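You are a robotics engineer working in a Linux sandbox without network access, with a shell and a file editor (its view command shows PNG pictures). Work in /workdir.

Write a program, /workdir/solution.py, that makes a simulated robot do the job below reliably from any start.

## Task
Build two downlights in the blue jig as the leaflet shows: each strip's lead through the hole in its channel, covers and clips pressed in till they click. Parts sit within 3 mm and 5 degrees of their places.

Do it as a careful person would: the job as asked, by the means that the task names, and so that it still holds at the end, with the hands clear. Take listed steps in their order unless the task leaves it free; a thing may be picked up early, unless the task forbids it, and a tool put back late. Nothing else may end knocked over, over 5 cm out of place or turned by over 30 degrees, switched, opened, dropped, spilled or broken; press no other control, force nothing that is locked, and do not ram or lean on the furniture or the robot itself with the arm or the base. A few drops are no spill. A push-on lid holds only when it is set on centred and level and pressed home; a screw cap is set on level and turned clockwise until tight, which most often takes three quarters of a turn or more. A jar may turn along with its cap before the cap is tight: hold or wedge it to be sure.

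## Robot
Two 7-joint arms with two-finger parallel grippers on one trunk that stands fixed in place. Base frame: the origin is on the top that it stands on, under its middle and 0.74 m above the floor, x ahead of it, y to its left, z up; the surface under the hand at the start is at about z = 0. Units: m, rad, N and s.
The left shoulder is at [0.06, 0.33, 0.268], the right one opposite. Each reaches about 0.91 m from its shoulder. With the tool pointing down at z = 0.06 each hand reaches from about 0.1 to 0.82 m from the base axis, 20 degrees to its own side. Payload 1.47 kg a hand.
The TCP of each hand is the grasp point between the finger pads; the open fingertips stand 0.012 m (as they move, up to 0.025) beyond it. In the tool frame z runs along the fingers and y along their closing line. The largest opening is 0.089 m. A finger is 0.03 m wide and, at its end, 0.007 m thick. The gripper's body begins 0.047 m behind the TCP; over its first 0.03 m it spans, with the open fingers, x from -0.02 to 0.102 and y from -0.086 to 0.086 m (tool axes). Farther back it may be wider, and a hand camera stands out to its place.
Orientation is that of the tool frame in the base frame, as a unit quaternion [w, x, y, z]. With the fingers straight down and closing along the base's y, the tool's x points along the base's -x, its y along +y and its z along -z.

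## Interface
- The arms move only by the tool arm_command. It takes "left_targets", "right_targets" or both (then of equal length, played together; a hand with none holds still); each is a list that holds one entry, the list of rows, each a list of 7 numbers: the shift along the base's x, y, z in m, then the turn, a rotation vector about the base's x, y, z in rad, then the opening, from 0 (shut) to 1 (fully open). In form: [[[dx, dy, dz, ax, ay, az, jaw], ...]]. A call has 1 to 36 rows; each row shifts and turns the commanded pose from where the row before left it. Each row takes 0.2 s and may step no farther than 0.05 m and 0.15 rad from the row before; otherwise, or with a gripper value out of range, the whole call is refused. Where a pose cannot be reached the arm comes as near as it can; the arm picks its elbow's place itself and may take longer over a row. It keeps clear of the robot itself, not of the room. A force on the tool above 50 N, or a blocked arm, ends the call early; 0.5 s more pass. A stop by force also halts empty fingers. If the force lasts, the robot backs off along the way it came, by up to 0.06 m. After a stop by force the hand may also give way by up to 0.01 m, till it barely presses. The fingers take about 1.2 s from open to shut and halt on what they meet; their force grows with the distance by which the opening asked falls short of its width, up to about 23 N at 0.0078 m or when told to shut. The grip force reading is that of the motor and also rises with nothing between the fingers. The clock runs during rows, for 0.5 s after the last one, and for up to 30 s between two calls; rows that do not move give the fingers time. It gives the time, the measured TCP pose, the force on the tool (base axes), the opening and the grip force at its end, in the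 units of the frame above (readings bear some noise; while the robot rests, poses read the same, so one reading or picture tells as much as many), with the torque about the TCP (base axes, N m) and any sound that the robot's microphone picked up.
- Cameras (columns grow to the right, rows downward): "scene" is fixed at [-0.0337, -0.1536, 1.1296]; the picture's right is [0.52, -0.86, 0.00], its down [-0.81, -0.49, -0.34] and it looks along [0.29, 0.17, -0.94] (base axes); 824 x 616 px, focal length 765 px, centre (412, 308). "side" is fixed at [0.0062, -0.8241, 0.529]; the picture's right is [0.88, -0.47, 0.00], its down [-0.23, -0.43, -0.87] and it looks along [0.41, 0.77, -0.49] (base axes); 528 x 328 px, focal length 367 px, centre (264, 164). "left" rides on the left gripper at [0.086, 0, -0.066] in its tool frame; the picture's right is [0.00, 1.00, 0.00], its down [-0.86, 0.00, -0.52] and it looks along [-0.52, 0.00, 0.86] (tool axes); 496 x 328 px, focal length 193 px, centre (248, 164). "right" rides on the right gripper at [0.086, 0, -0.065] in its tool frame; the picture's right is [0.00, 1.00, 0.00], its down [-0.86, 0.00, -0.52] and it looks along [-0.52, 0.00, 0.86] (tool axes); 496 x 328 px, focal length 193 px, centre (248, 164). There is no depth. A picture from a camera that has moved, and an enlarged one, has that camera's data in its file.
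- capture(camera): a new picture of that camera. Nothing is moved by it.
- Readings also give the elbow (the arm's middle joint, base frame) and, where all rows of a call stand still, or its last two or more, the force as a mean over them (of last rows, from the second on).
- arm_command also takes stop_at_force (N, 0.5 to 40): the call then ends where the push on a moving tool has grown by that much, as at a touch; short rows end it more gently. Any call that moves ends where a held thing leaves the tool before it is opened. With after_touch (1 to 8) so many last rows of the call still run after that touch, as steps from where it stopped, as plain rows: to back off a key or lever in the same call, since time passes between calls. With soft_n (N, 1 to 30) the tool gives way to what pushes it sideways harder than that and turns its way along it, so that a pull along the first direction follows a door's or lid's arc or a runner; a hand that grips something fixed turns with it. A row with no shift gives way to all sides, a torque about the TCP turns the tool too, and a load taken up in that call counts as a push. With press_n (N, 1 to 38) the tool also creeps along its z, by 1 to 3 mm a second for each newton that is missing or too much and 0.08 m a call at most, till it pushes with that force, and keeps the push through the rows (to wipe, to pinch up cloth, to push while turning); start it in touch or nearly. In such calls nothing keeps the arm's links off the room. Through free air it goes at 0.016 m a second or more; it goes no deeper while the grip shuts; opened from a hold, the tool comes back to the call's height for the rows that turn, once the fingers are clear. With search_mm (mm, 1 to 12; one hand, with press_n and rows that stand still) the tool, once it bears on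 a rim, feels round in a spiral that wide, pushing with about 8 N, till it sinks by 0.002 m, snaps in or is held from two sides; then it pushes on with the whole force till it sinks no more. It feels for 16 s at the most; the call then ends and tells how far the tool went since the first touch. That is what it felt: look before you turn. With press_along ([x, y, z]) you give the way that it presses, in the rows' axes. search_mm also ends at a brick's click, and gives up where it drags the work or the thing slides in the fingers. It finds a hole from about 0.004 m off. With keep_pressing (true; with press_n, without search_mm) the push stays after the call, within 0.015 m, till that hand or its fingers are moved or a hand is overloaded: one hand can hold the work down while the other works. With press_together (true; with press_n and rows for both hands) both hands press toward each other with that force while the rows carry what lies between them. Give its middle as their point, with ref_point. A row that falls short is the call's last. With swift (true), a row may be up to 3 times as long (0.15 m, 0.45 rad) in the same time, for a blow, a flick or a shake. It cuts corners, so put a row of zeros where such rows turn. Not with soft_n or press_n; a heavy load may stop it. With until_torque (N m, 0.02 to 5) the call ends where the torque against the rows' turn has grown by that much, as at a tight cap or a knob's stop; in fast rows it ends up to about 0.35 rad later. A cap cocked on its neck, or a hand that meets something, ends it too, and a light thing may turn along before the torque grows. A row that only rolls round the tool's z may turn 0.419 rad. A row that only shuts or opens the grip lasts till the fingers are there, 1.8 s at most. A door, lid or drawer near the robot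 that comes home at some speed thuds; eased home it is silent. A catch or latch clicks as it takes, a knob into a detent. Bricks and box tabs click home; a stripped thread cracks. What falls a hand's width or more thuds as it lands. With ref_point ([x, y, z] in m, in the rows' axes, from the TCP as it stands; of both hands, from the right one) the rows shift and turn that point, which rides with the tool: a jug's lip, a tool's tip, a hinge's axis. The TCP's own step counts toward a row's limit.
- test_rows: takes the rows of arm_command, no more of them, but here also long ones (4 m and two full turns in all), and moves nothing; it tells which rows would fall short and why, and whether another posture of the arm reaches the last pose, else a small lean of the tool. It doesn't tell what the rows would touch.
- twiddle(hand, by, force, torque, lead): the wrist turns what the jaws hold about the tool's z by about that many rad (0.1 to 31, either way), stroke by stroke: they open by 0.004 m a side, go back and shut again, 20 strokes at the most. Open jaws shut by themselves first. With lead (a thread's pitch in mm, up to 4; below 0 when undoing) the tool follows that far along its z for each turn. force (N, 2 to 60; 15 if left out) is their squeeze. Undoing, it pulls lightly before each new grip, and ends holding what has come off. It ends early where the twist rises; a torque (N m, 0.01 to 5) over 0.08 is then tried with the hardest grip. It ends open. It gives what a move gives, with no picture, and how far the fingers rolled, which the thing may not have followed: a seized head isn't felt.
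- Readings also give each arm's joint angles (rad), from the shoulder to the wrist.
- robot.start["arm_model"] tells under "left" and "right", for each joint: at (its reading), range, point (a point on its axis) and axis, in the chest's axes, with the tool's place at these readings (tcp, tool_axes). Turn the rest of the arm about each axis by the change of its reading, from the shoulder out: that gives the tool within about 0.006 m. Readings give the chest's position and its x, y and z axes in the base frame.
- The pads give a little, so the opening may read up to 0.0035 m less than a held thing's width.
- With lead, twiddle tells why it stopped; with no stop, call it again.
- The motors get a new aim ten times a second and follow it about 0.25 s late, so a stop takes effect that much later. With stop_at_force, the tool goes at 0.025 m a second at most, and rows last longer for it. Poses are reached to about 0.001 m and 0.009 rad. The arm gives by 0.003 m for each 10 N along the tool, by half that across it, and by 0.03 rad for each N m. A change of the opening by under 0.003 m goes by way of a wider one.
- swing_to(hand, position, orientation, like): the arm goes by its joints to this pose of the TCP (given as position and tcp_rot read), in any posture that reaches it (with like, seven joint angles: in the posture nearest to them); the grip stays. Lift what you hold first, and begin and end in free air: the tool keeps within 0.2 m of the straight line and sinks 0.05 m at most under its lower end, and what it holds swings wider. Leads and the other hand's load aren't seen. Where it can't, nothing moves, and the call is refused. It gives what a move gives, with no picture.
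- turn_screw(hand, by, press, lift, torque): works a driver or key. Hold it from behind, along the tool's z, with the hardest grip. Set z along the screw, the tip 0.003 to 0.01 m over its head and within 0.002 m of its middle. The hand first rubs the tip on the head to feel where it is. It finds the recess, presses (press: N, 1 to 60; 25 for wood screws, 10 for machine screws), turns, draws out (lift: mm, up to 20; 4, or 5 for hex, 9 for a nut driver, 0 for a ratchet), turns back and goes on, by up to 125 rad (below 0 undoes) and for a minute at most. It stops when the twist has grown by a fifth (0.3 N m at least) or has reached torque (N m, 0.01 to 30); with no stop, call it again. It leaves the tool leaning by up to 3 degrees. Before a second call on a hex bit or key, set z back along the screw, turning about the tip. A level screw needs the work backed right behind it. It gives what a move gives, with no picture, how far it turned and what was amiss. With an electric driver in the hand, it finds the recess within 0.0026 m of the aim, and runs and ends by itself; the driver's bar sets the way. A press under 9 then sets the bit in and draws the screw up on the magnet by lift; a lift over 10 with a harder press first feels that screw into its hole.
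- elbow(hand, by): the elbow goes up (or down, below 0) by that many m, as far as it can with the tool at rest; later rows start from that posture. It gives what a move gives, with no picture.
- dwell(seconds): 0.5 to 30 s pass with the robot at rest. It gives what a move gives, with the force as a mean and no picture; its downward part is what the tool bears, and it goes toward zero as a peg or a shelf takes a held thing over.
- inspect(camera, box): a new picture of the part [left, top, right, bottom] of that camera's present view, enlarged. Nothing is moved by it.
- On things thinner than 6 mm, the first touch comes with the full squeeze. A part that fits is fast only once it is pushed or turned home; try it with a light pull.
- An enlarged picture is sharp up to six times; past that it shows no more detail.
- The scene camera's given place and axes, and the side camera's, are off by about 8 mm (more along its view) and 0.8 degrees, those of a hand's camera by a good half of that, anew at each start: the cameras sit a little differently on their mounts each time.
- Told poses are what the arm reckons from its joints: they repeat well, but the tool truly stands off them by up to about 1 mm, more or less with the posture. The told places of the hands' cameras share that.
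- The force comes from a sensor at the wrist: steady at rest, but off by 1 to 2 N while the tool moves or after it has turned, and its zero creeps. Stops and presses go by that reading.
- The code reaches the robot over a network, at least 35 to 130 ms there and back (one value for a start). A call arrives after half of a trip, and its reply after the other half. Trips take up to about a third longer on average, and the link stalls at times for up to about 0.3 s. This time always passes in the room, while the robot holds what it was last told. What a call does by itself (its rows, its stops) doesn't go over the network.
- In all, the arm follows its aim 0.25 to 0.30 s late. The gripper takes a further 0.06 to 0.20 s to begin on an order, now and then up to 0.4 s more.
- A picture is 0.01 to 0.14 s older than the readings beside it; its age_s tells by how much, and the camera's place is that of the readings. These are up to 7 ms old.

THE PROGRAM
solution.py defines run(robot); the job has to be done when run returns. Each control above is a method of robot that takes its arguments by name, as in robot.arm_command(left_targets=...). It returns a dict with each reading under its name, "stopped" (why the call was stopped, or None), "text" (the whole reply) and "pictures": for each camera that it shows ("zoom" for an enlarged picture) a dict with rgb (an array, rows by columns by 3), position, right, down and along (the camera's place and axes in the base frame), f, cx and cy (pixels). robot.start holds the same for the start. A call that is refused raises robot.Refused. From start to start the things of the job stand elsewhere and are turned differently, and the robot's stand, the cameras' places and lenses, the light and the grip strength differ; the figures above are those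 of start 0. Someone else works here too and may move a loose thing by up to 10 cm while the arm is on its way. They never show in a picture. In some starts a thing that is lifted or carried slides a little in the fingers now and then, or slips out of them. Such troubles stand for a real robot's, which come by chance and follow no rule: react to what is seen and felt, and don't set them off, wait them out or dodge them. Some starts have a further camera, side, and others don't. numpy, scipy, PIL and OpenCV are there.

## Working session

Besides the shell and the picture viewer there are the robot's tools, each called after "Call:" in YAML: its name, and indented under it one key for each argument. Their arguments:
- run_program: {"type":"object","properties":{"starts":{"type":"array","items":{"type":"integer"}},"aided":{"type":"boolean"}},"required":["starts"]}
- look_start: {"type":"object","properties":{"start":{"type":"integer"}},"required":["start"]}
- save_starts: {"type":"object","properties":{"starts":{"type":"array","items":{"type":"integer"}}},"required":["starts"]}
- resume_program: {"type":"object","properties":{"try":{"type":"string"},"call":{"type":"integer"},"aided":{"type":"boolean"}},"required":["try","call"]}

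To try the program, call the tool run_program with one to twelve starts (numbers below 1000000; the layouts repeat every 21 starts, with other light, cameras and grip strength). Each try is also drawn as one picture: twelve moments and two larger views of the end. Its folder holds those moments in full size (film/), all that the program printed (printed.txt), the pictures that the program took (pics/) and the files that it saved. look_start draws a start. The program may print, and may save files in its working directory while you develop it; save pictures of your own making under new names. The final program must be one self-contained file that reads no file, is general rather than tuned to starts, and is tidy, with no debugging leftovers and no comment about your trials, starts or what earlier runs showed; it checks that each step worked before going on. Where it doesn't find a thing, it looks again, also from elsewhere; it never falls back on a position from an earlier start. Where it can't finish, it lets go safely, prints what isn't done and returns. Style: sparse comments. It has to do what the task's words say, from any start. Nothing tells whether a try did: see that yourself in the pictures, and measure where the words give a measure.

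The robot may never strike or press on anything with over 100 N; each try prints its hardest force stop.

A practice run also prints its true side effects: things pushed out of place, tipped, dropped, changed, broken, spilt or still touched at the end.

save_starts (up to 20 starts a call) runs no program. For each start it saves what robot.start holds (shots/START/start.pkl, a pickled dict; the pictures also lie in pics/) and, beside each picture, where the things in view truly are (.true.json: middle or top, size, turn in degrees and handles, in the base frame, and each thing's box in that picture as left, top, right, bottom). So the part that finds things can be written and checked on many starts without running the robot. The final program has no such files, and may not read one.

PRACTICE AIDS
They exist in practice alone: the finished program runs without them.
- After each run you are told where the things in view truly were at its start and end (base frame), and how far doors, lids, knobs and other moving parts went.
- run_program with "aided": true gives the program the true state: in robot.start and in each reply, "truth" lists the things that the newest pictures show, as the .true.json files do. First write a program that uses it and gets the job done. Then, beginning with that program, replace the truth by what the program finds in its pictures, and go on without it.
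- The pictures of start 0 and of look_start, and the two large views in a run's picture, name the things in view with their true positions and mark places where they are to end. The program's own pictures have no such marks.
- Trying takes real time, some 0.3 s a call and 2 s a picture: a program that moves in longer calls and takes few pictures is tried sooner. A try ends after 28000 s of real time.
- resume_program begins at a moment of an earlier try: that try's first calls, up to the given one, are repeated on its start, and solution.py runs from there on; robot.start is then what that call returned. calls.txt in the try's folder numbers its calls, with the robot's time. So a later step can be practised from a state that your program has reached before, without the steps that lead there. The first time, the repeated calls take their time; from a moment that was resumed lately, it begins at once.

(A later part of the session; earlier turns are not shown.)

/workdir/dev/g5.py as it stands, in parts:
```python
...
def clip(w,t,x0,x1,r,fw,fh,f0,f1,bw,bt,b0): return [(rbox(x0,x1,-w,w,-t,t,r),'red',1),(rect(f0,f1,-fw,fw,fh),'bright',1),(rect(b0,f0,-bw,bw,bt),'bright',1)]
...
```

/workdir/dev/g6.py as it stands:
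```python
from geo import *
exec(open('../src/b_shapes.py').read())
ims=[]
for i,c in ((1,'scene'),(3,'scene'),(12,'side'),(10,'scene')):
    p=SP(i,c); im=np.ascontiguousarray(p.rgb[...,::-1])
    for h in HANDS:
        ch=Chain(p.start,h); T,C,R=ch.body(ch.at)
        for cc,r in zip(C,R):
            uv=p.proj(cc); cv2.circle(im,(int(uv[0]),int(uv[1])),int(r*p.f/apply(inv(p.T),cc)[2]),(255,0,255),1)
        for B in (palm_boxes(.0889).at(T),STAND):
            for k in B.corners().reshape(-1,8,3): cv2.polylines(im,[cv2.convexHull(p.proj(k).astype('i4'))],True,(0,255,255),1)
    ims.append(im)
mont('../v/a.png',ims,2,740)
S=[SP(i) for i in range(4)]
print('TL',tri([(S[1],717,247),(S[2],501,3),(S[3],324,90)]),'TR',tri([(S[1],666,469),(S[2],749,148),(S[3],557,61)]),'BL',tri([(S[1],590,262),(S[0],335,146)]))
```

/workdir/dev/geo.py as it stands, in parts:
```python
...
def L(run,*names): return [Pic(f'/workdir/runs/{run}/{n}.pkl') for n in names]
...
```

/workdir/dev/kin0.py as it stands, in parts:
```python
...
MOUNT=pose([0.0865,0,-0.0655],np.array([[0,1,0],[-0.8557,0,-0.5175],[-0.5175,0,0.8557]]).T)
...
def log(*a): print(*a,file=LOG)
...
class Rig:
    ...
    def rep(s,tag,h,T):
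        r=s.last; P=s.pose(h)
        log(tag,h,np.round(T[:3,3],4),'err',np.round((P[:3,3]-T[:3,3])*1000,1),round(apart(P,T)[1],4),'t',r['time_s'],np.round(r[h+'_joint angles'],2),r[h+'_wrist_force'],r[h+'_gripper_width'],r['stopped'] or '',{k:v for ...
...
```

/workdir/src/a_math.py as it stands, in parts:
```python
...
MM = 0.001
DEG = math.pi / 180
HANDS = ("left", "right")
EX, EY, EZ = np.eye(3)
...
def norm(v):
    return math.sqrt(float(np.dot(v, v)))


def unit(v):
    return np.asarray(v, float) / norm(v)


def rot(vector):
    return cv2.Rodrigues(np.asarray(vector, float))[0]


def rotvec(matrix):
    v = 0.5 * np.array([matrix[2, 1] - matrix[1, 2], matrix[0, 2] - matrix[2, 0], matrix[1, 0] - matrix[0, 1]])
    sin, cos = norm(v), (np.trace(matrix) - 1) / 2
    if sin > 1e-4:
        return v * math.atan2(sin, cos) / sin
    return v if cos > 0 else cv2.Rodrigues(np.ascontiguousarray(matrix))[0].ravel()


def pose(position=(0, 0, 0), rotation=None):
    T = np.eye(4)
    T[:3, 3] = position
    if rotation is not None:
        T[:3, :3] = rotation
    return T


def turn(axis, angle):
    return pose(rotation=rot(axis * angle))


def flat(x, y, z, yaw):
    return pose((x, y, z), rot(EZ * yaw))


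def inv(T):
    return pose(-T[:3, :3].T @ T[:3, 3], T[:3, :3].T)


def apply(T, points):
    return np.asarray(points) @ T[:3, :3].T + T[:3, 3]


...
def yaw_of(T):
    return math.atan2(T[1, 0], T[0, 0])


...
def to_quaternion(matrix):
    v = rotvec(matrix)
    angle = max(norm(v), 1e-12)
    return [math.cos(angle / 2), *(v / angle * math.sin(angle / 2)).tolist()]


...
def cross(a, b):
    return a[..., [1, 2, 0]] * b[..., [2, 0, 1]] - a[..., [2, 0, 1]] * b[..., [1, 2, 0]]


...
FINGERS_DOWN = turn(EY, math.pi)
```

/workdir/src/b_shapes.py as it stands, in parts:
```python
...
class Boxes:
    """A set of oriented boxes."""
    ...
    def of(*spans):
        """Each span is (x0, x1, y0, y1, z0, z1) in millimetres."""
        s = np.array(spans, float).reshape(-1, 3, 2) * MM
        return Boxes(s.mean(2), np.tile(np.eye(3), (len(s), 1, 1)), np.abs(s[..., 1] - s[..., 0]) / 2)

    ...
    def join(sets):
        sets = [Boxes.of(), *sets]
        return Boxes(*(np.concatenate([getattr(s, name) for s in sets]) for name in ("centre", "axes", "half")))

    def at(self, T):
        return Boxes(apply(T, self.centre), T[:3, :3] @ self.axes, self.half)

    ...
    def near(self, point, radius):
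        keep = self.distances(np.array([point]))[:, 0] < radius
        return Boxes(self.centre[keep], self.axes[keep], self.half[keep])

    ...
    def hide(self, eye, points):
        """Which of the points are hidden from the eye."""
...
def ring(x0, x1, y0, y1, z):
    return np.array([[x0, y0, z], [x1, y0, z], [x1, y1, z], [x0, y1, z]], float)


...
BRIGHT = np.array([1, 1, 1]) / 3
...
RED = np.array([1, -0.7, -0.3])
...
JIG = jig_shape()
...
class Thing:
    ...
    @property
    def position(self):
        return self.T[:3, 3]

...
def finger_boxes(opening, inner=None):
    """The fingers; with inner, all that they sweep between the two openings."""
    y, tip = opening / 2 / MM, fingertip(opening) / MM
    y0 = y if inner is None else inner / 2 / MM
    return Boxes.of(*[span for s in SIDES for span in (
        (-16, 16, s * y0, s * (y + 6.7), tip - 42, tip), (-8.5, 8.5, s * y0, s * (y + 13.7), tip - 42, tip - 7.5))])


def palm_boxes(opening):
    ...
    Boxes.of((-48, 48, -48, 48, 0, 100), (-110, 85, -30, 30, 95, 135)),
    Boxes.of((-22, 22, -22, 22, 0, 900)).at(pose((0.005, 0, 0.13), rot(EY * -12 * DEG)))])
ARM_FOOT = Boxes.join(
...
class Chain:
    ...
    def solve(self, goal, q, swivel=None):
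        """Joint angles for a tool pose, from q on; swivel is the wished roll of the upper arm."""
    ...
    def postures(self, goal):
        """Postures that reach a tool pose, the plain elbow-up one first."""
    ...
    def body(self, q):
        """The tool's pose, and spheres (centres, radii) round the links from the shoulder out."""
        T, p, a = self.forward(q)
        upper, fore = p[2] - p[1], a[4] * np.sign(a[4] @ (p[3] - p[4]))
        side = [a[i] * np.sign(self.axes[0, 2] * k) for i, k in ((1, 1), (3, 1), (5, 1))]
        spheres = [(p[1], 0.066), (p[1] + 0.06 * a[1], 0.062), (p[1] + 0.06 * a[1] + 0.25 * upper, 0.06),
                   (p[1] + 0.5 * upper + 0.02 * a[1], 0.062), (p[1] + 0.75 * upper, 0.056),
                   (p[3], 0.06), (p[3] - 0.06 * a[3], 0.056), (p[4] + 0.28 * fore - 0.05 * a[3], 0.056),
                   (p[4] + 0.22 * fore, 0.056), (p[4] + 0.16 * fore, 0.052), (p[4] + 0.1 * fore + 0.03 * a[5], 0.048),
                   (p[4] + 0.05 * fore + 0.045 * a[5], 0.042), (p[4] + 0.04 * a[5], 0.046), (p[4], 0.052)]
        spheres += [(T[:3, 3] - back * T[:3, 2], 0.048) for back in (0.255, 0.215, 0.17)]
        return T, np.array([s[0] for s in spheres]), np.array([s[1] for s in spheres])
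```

View /workdir/v/a.png

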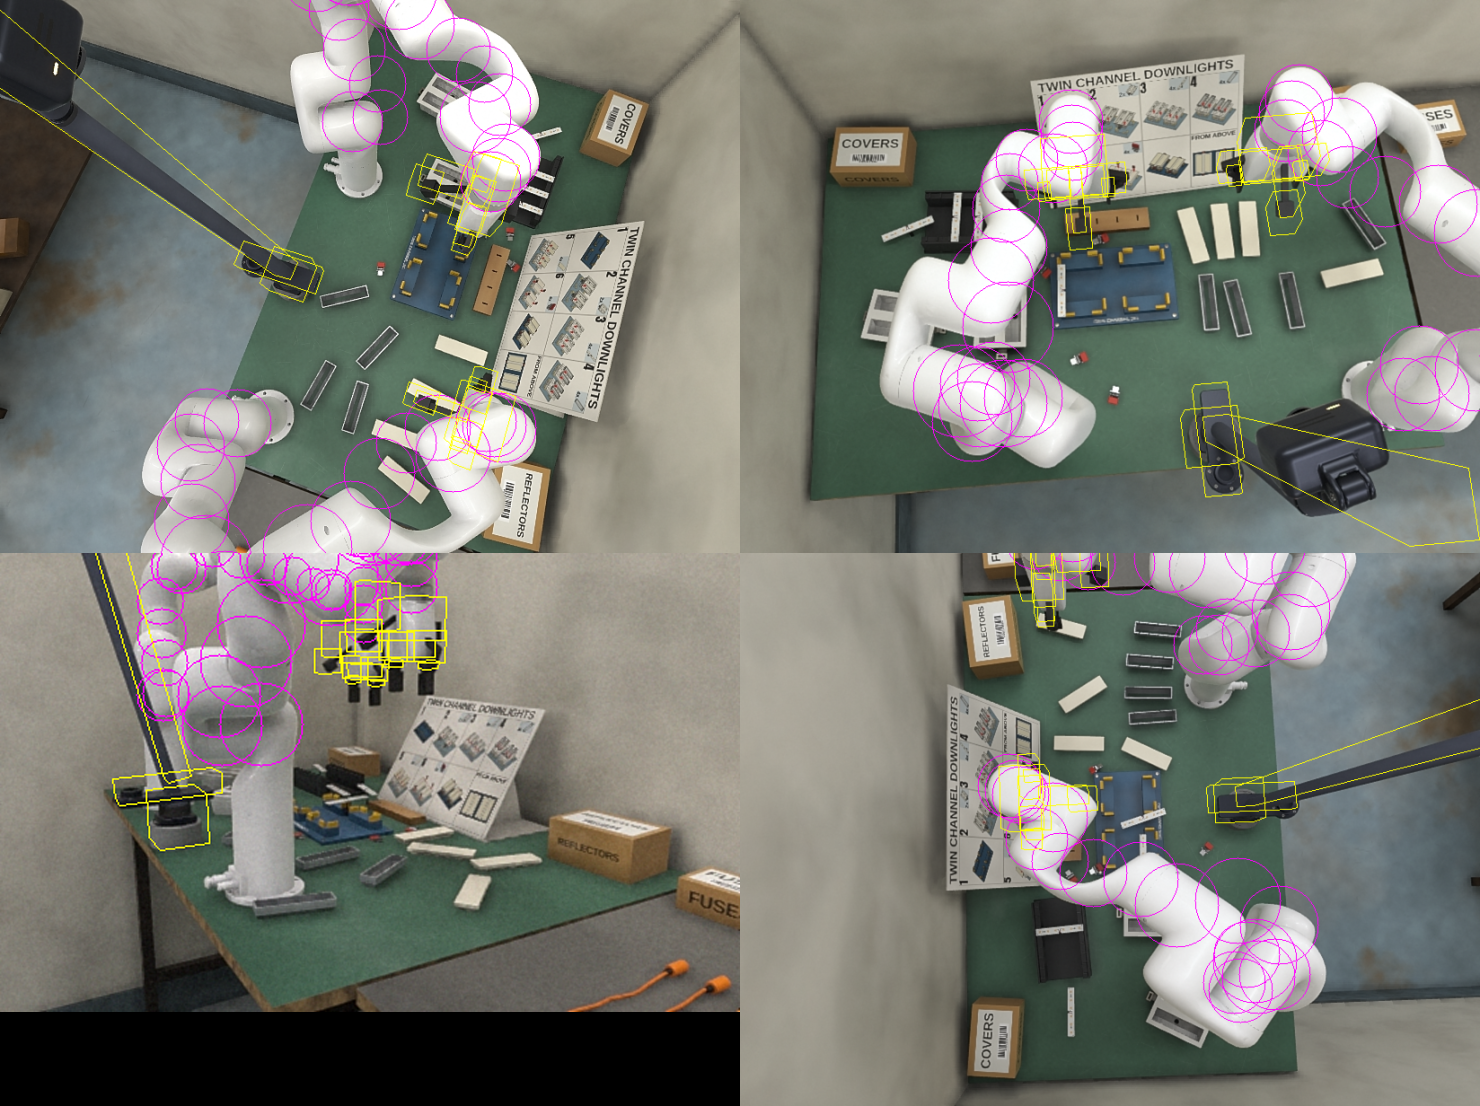

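```bash
cd /workdir; python3 - <<'EOF'
s=open('src/b_shapes.py').read()
i=s.index("        upper, fore = p[2]")
s=s[:i]+'''        upper, fore = p[2] - p[1], a[4] * np.sign(a[4] @ (p[3] - p[4]))
        shoulder, elbow, wrist = a[[1, 3, 5]] * [[1], [-1], [-1]] * self.axes[0, 2]
        spheres = [(p[1], 0.064), (p[1] + 0.09 * shoulder, 0.064), (p[1] + 0.09 * shoulder + 0.3 * upper, 0.058),
                   (p[1] + 0.5 * upper + 0.03 * shoulder, 0.064), (p[1] + 0.75 * upper, 0.056),
                   (p[3], 0.058), (p[3] + 0.08 * elbow, 0.058), (p[4] + 0.29 * fore + 0.07 * elbow, 0.058),
                   (p[4] + 0.25 * fore + 0.01 * elbow, 0.056), (p[4] + 0.17 * fore, 0.052),
                   (p[4] + 0.11 * fore + 0.04 * wrist, 0.046), (p[4] + 0.05 * fore + 0.06 * wrist, 0.038),
                   (p[4] + 0.04 * wrist, 0.046), (p[4] - 0.005 * wrist, 0.05)]
        spheres += [(T[:3, 3] - back * T[:3, 2], 0.046) for back in (0.26, 0.215, 0.17)]
        return T, np.array([s[0] for s in spheres]), np.array([s[1] for s in spheres])
'''
s=s.replace("rot(EY * -12 * DEG)","rot(EY * -17 * DEG)")
open('src/b_shapes.py','w').write(s)
EOF
cat > src/c_vision.py <<'EOF'


# ---------------------------------------------------------------- pictures and outline fitting

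class Picture:
    """One picture with its camera's pose, and the gripper's solids that stand in its way."""

    def __init__(self, shot, correction, screen):
        self.rgb = np.ascontiguousarray(shot["rgb"], np.uint8)
        self.f, self.middle = shot["f"], np.array([shot["cx"], shot["cy"]]) - 0.5
        self.size = np.array(self.rgb.shape[1::-1])
        self.told = camera_pose(shot)
        self.T = self.told @ correction
        self.screen = screen

    @property
    def eye(self):
        return self.T[:3, 3]

    def local(self, points):
        return (points - self.eye) @ self.T[:3, :3]

    def project(self, points):
        c = self.local(points)
        return c[..., :2] * (self.f / np.maximum(c[..., 2:], 0.005)) + self.middle

    def frames(self, uv, border=2):
        return ((uv >= border) & (uv < self.size - 1 - border)).all(-1)

    def shows(self, points):
        points = np.reshape(points, (-1, 3))
        return self.frames(self.project(points)) & ~self.screen.hide(self.eye, points)

    def rays(self, uv):
        d = (np.asarray(uv) - self.middle) / self.f @ self.T[:3, :2].T + self.T[:3, 2]
        return d / np.linalg.norm(d, axis=-1, keepdims=True)

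    def smooth(self):
        return cv2.GaussianBlur(self.rgb.astype(np.float32), (0, 0), 0.7)


def camera_pose(shot):
    u, _, v = np.linalg.svd(np.array([shot["right"], shot["down"], shot["along"]]).T)
    return pose(shot["position"], u @ v)


def sample(image, uv):
    uv = np.asarray(uv, np.float32)
    return cv2.remap(image, uv[..., 0], uv[..., 1], cv2.INTER_LINEAR, borderMode=cv2.BORDER_REPLICATE)


def outline_points(shape, T, picture, screen):
    """Visible points along a shape's outlines, with their outward normals in the picture and their outline."""
    ends, owner = [], []
    for index, (corners, _, facing) in enumerate(shape.outlines):
        world = apply(T, corners)
        if facing is not None and T[:3, :3] @ facing @ unit(picture.eye - world[0]) < 0.15:
            continue
        hull = cv2.convexHull(picture.project(world).astype(np.float32), returnPoints=False).ravel().tolist()
        ends.append(world[[hull, hull[1:] + hull[:1]]])
        owner += [index] * len(hull)
    if not ends:
        return np.empty((0, 3)), np.empty((0, 2)), np.empty(0, int)
    a, b = np.concatenate(ends, 1)
    run = picture.project(b) - picture.project(a)
    length = np.linalg.norm(run, axis=1) + 1e-9
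    count = np.minimum(length / 6 + 0.65, 40).astype(int)
    edge = np.repeat(np.arange(len(a)), count)
    share = (np.arange(len(edge)) - (np.cumsum(count) - count)[edge] + 0.5) / count[edge]
    points = a[edge] + share[:, None] * (b - a)[edge]
    keep = picture.frames(picture.project(points), 3)
    keep[keep] = ~Boxes.join([screen, shape.core.at(T)]).hide(picture.eye, points[keep])
    edge = edge[keep]
    return points[keep], (run[:, ::-1] * [1, -1] / length[:, None])[edge], np.array(owner)[edge]


def nearest_edges(image, uv, normals, colours, reach):
    """Offset along each normal to the best edge within reach pixels, and that edge's contrast."""
    step = 0.5 if reach < 6 else 1.0
    lag = int(1 / step)
    count = int(reach / step) + 1 + lag
    offsets = np.arange(-count, count + 1) * step
    line = uv[:, None] + offsets[:, None] * normals[:, None]
    aside = 1.2 * normals[:, None, ::-1] * [1, -1]
    profile = (sample(image, line + aside) + sample(image, line - aside)) / 2
    drop = profile[:, :-2 * lag] - profile[:, 2 * lag:]
    contrast = (drop @ colours[:, :, None])[..., 0]
    any_colour = ~colours.any(1)
    contrast[any_colour] = np.abs(drop[any_colour] @ BRIGHT) + 2 * np.abs(drop[any_colour] @ RED)
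    offsets = offsets[lag + 1:-lag - 1]
    before, here, after = contrast[:, :-2], contrast[:, 1:-1], contrast[:, 2:]
    peaks = np.maximum(here, 0) * ((here >= before) & (here > after))
    best = np.arange(len(uv)), np.argmax(peaks * np.exp(-0.7 * (offsets / reach) ** 2), 1)
    shift = 0.5 * (before - after)[best] / np.minimum((before - 2 * here + after)[best], -1e-3)
    return offsets[best[1]] + step * np.clip(shift, -1, 1), peaks[best]


class Fit:
    """A fitted pose; support is the share of the visible outline that lies on an edge."""

    def __init__(self, T, hits, owners):
        self.T, self.hits, self.owners = T, hits, owners
        self.support = float(hits.sum() / max(len(hits), 25))

    def share(self, outlines):
        chosen = self.hits[np.isin(self.owners, outlines)]
        return float(chosen.mean()) if len(chosen) else 0.0


def spread(shift, angle):
    """Standard deviations of a pose along and about its own axes, from millimetres and degrees."""
    return np.concatenate([np.ones(3) * shift * MM, np.ones(3) * angle * DEG])


LOOSE = spread(20, 20)
STANDING = spread((20, 20, 0.02), (0.02, 0.02, 20))


def fit_pose(shape, guess, pictures, doubt=LOOSE, reach=0.005, others=Boxes.of(), slack=0.0):
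    """Moves a guessed pose till the shape's outlines lie on the pictures' edges."""
    colours = np.array([np.zeros(3) if c is None else c for _, c, _ in shape.outlines], np.float32)
    views = []
    for picture in pictures:
        if picture.frames(picture.project(apply(guess, shape.corners))).any():
            scale = picture.f / norm(picture.eye - guess[:3, 3])
            screen = Boxes.join([picture.screen, others.near(guess[:3, 3], shape.radius + 0.06)])
            views.append((picture, picture.smooth(), screen, scale))
    T, glare = guess.copy(), 0.2
    stiffness = np.append(1 / doubt, 1 / 0.15) ** 2
    hits, owners = [], []
    for shrink in (1, 0.7, 0.45, 0.25, 0.12, 0, 0):
        off = inv(guess) @ T
        H, g = np.diag(stiffness), -stiffness * np.concatenate([off[:3, 3], rotvec(off[:3, :3]), [glare - 0.2]])
        hits, owners = [], []
        for picture, image, screen, scale in views:
            points, normals, owner = outline_points(shape, T, picture, screen)
            if not len(points):
                continue
            pixels = max(reach * shrink * scale, 2.5 + slack * scale)
            miss, contrast = nearest_edges(image, picture.project(points), normals, colours[owner], pixels)
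            c = picture.local(points)
            across = np.column_stack([normals, -(normals * c[:, :2]).sum(1) / c[:, 2]]) * (picture.f / c[:, 2:])
            across = across @ picture.T[:3, :3].T @ T[:3, :3]
            J = np.column_stack([across, cross(apply(inv(T), points), across), colours[owner].sum(1)])
            miss = miss - glare * J[:, 6]
            trust = np.clip((contrast - 2) / 10, 0, 1)
            step = np.zeros(7)
            for _ in range(3):
                weight = trust / (1 + ((miss - J @ step) / (0.3 * pixels)) ** 2) ** 2
                own = (J.T * weight) @ J
                step = np.linalg.solve(own + np.diag(stiffness + 0.05 * np.diag(own)), (J.T * weight) @ miss)
            H += own
            g += (J.T * weight) @ miss
            hits.append((contrast > 5) & (np.abs(miss) < 1 + slack * scale))
            owners.append(owner)
        step = np.linalg.solve(H, g)
        T, glare = T @ pose(step[:3], rot(step[3:6])), glare + step[6]
    return Fit(T, np.concatenate([np.empty(0, bool), *hits]), np.concatenate([np.empty(0, int), *owners]))


class Plan:
    """A grid over the bench, on which pictures are laid out as seen from straight above."""

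    def __init__(self, low, high, cell):
        self.low, self.cell = np.array(low[:2], float), cell
        self.size = tuple(np.maximum(np.ceil((np.array(high[:2]) - self.low) / cell), 1).astype(int).tolist())

    def view(self, picture, height=0.0, image=None):
        steps = np.array([EX * self.cell, EY * self.cell, [*self.low, height] - picture.eye])
        lens = np.array([[picture.f, 0, picture.middle[0]], [0, picture.f, picture.middle[1]], [0, 0, 1]])
        return cv2.warpPerspective(picture.rgb if image is None else image, lens @ (steps @ picture.T[:3, :3]).T,
                                   self.size, flags=cv2.INTER_LINEAR | cv2.WARP_INVERSE_MAP)

    def place(self, cells):
        return self.low + np.asarray(cells) * self.cell

    def cells(self, points):
        return (np.asarray(points)[..., :2] - self.low) / self.cell

    def rectangle(self, contour):
        """Middle, length, width and direction of the least rectangle round a contour."""
        middle, (a, b), angle = cv2.minAreaRect(contour)
        if a < b:
            a, b, angle = b, a, angle + 90
        return self.place(middle), a * self.cell, b * self.cell, angle * DEG


def tidy_mask(mask, close=0, drop=0):
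    mask = mask.astype(np.uint8)
    for operation, size in ((cv2.MORPH_CLOSE, close), (cv2.MORPH_OPEN, drop)):
        if size:
            mask = cv2.morphologyEx(mask, operation, cv2.getStructuringElement(cv2.MORPH_ELLIPSE, (size, size)))
    return mask


def blobs(mask):
    return sorted(cv2.findContours(mask, cv2.RETR_EXTERNAL, cv2.CHAIN_APPROX_SIMPLE)[0], key=cv2.contourArea)[::-1]


def spot_jig(picture):
    """The jig's rough pose from the pattern of its yellow guides, and how well that pattern matched."""
    plan = Plan((0, -0.5), (0.7, 0.6), 0.002)
    r, g, b = cv2.split(cv2.blur(plan.view(picture, 0.037), (3, 3)).astype(np.float32))
    yellow = np.clip((np.minimum(r, g) - b) / (g + 20) * 4 - 1, 0, 1)
    blue = cv2.blur(((b > 1.05 * g) & (b > 1.3 * r)).astype(np.float32), (60, 90)) > 0.3
    guides = np.array([corners.mean(0) for corners, _, _ in JIG.outlines])
    padded, best = np.pad(cv2.GaussianBlur(yellow, (0, 0), 1.5), 70), (None, 0.0)
    for yaw in np.arange(-45, 46) * DEG:
        spots = np.round(apply(turn(EZ, yaw), guides)[:, :2] / plan.cell).astype(int) + 70
        match = sum(padded[v:v + plan.size[1], u:u + plan.size[0]] for u, v in spots) * blue / len(spots)
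        _, score, _, cell = cv2.minMaxLoc(match)
        if score > best[1]:
            best = flat(*plan.place(cell), 0, yaw), score
    return best


def solve_mount(told, seen):
    """The camera's true place on its mount, and the jig's pose, from the jig as seen from several poses."""
    marks = ring(-60, 60, -100, 100, 36) * MM
    first = told[0] @ seen[0]

    def unpack(x):
        return pose(x[:3], rot(x[3:6])), flat(*x[6:8], 0, x[8])

    def misses(x):
        mount, jig = unpack(x)
        return np.ravel([apply(t @ mount @ s, marks) - apply(jig, marks) for t, s in zip(told, seen)])

    x = np.array([0, 0, 0, 0, 0, 0, *first[:2, 3], yaw_of(first)])
    for _ in range(4):
        J = np.column_stack([(misses(x + d) - misses(x)) / 1e-5 for d in np.eye(9) * 1e-5])
        x -= np.linalg.lstsq(J, misses(x), rcond=None)[0]
    return *unpack(x), float(np.abs(misses(x)).max())
EOF
cat src/a_math.py dev/kin0.py src/b_shapes.py src/c_vision.py > solution.py; cat >> solution.py <<'EOF'
def down(x,y,z,az): return flat(x,y,z,az*DEG+math.pi)@FINGERS_DOWN
def run(robot):
    t0=time.time(); g=Rig(robot); data=[]
    def swing(h,T):
        for q in g.ch[h].postures(T):
            try: g.last=robot.swing_to(hand=h,position=T[:3,3].tolist(),orientation=to_quaternion(T[:3,:3]),like=q.tolist())
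            except robot.Refused as e: log('REFUSED',np.round(q,2),e); continue
            g.cmd[h]=T; g.rep('swing',h,T); return True
        return False
    def shots(h,tag,boxes):
        g.last=robot.dwell(seconds=0.5)
        for b in boxes:
            r=robot.inspect(camera=h,box=b) if b else robot.capture(camera=h)
            data.append(dict(tag=tag,hand=h,shot=list(r['pictures'].values())[0],tool=g.pose(h),truth=r.get('truth'),q={k:g.last[k+'_joint angles'] for k in HANDS}))
        return data[-1]['shot']
    def cam(t,az,el,dist): return flat(*t,az*DEG)@turn(EY,el*DEG)@pose([0,0,dist],np.array([[0,-1,0],[-1,0,0],[0,0,-1.]]).T)@inv(MOUNT)
    S={'left':1,'right':-1}
    park={h:down(0.33,0.46*S[h],0.36,20*S[h]) for h in HANDS}
    for h in ('right','left'):
        if not swing(h,park[h]): print('no park')
    swing('left',cam([0.32,0.12,0],-30,0,0.38))
    J,sc=spot_jig(Picture(shots('left','wide',[None]),np.eye(4),Boxes.of())); log(J,sc)
    for h in HANDS:
        s=S[h]
        for az in (50,0,-60,-120,-170):
            az=az*s+(20 if h=='right' else 0)*(az!=0)
            if swing(h,cam(J[:3,3]+EZ*.03,az,22,0.28)): shots(h,'cal',[[110,68,386,250]])
        pts=[(.25,.1),(.3,.33),(.22,.54),(.5,.54),(.5,.32),(.5,.1)] if h=='left' else [(.24,-.1),(.31,-.3),(.22,-.52),(.5,-.42),(.5,-.14)]
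        for x,y in pts:
            az=math.atan2(y-.33*s,x-.06)/DEG
            if swing(h,cam([x,y,0],az*0.5,0,0.38)): shots(h,'survey',[[0,0,248,164],[248,0,496,164],[0,164,248,328],[248,164,496,328]])
        swing(h,park[h])
    pickle.dump(data,open('data.pkl','wb'))
    print('REAL',round(time.time()-t0),len(data))
EOF
cd dev; python3 g6.py; cat > g7.py <<'EOF'
from geo import *
import geo,time
exec(open('../src/b_shapes.py').read()); exec(open('../src/c_vision.py').read())
P=[Picture(p.raw,np.eye(4),Boxes.join([finger_boxes(.0889),palm_boxes(.0889)]).at(p.tool['left'])) for p in L('004_start1',*[f'jig_{i}_z2' for i in range(6)])]
seen=[]
for p in P:
    t=time.time(); J,sc=spot_jig(p); t1=time.time(); f=fit_pose(JIG,J,[p],reach=0.007); print(J[:3,3],round(sc,2),f.T[:3,3],f.support,round(t1-t,3),round(time.time()-t1,3)); seen.append(inv(p.T)@f.T)
m,J,e=solve_mount([p.told for p in P],seen); print(m[:3,3]*1000,rotvec(m[:3,:3])/DEG,J[:3,3],e)
EOF
python3 g7.py
```

```text
TL [0.7258 0.2595 0.224 ] TR [ 0.7208 -0.1719  0.2433] BL [ 0.609   0.4125 -0.241 ]
[0.33 0.17 0.  ] 0.75 [0.3299 0.1693 0.0079] 0.9872881355932204 0.076 0.01
[0.332 0.172 0.   ] 0.83 [0.3313 0.1753 0.0065] 0.9515418502202643 0.072 0.011
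[0.328 0.168 0.   ] 0.84 [0.3288 0.1661 0.0066] 0.9678899082568807 0.073 0.01
[0.332 0.168 0.   ] 0.86 [0.3332 0.1664 0.0063] 0.9803921568627451 0.074 0.01
[0.328 0.17  0.   ] 0.84 [0.3264 0.1698 0.0065] 0.9952830188679245 0.073 0.009
[0.332 0.17  0.   ] 0.79 [0.3334 0.1716 0.0065] 0.9671361502347418 0.074 0.01
[-3.5225 -0.0764  7.7814] [-0.0062  0.4278 -0.346 ] [0.3303 0.1706 0.    ] 0.0007386512507207357
```

View /workdir/v/a.png

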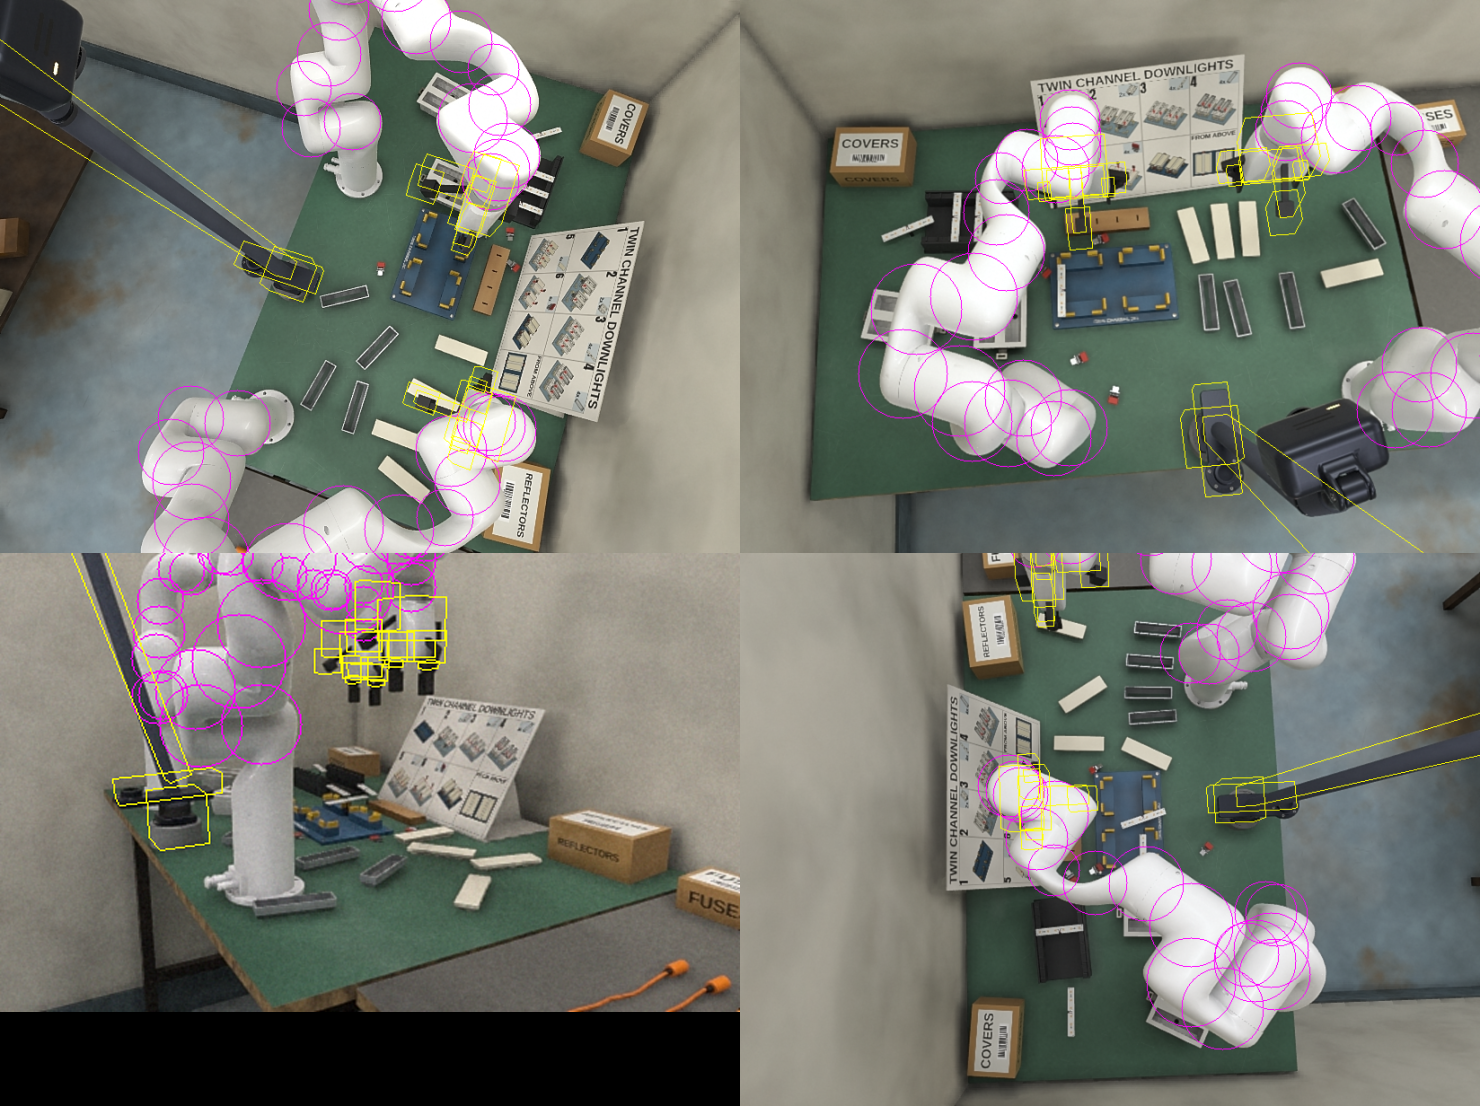

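```bash
cd /workdir; python3 - <<'EOF'
s=open('solution.py').read()
a=s.index("        for az in (50,0,-60"); b=s.index("        pts=[(.25")
s=s[:a]+'''        for az,el,dist,side,fwd in ((60,31,.24,0,0),(0,10,.26,.13,0),(0,10,.26,-.13,0),(-60,31,.36,0,.08),(-125,31,.22,0,.03),(-150,20,.33,0,.04)):
            az=az*s; t=apply(flat(*J[:3,3],az*DEG),[fwd,side*s,.03])
            if swing(h,cam(t,az,el,dist)):
                c=apply(inv(g.pose(h)@MOUNT)@J,ring(-75,75,-120,120,36)*MM); uv=c[:,:2]/c[:,2:]*192.9+[248,164]
                shots(h,'cal',[[*np.maximum(uv.min(0),0).tolist(),*np.minimum(uv.max(0),[496,328]).tolist()]])
'''+s[b:]
open('solution.py','w').write(s)
EOF
cp solution.py dev/collect1.py
```

```text
(no output)
```

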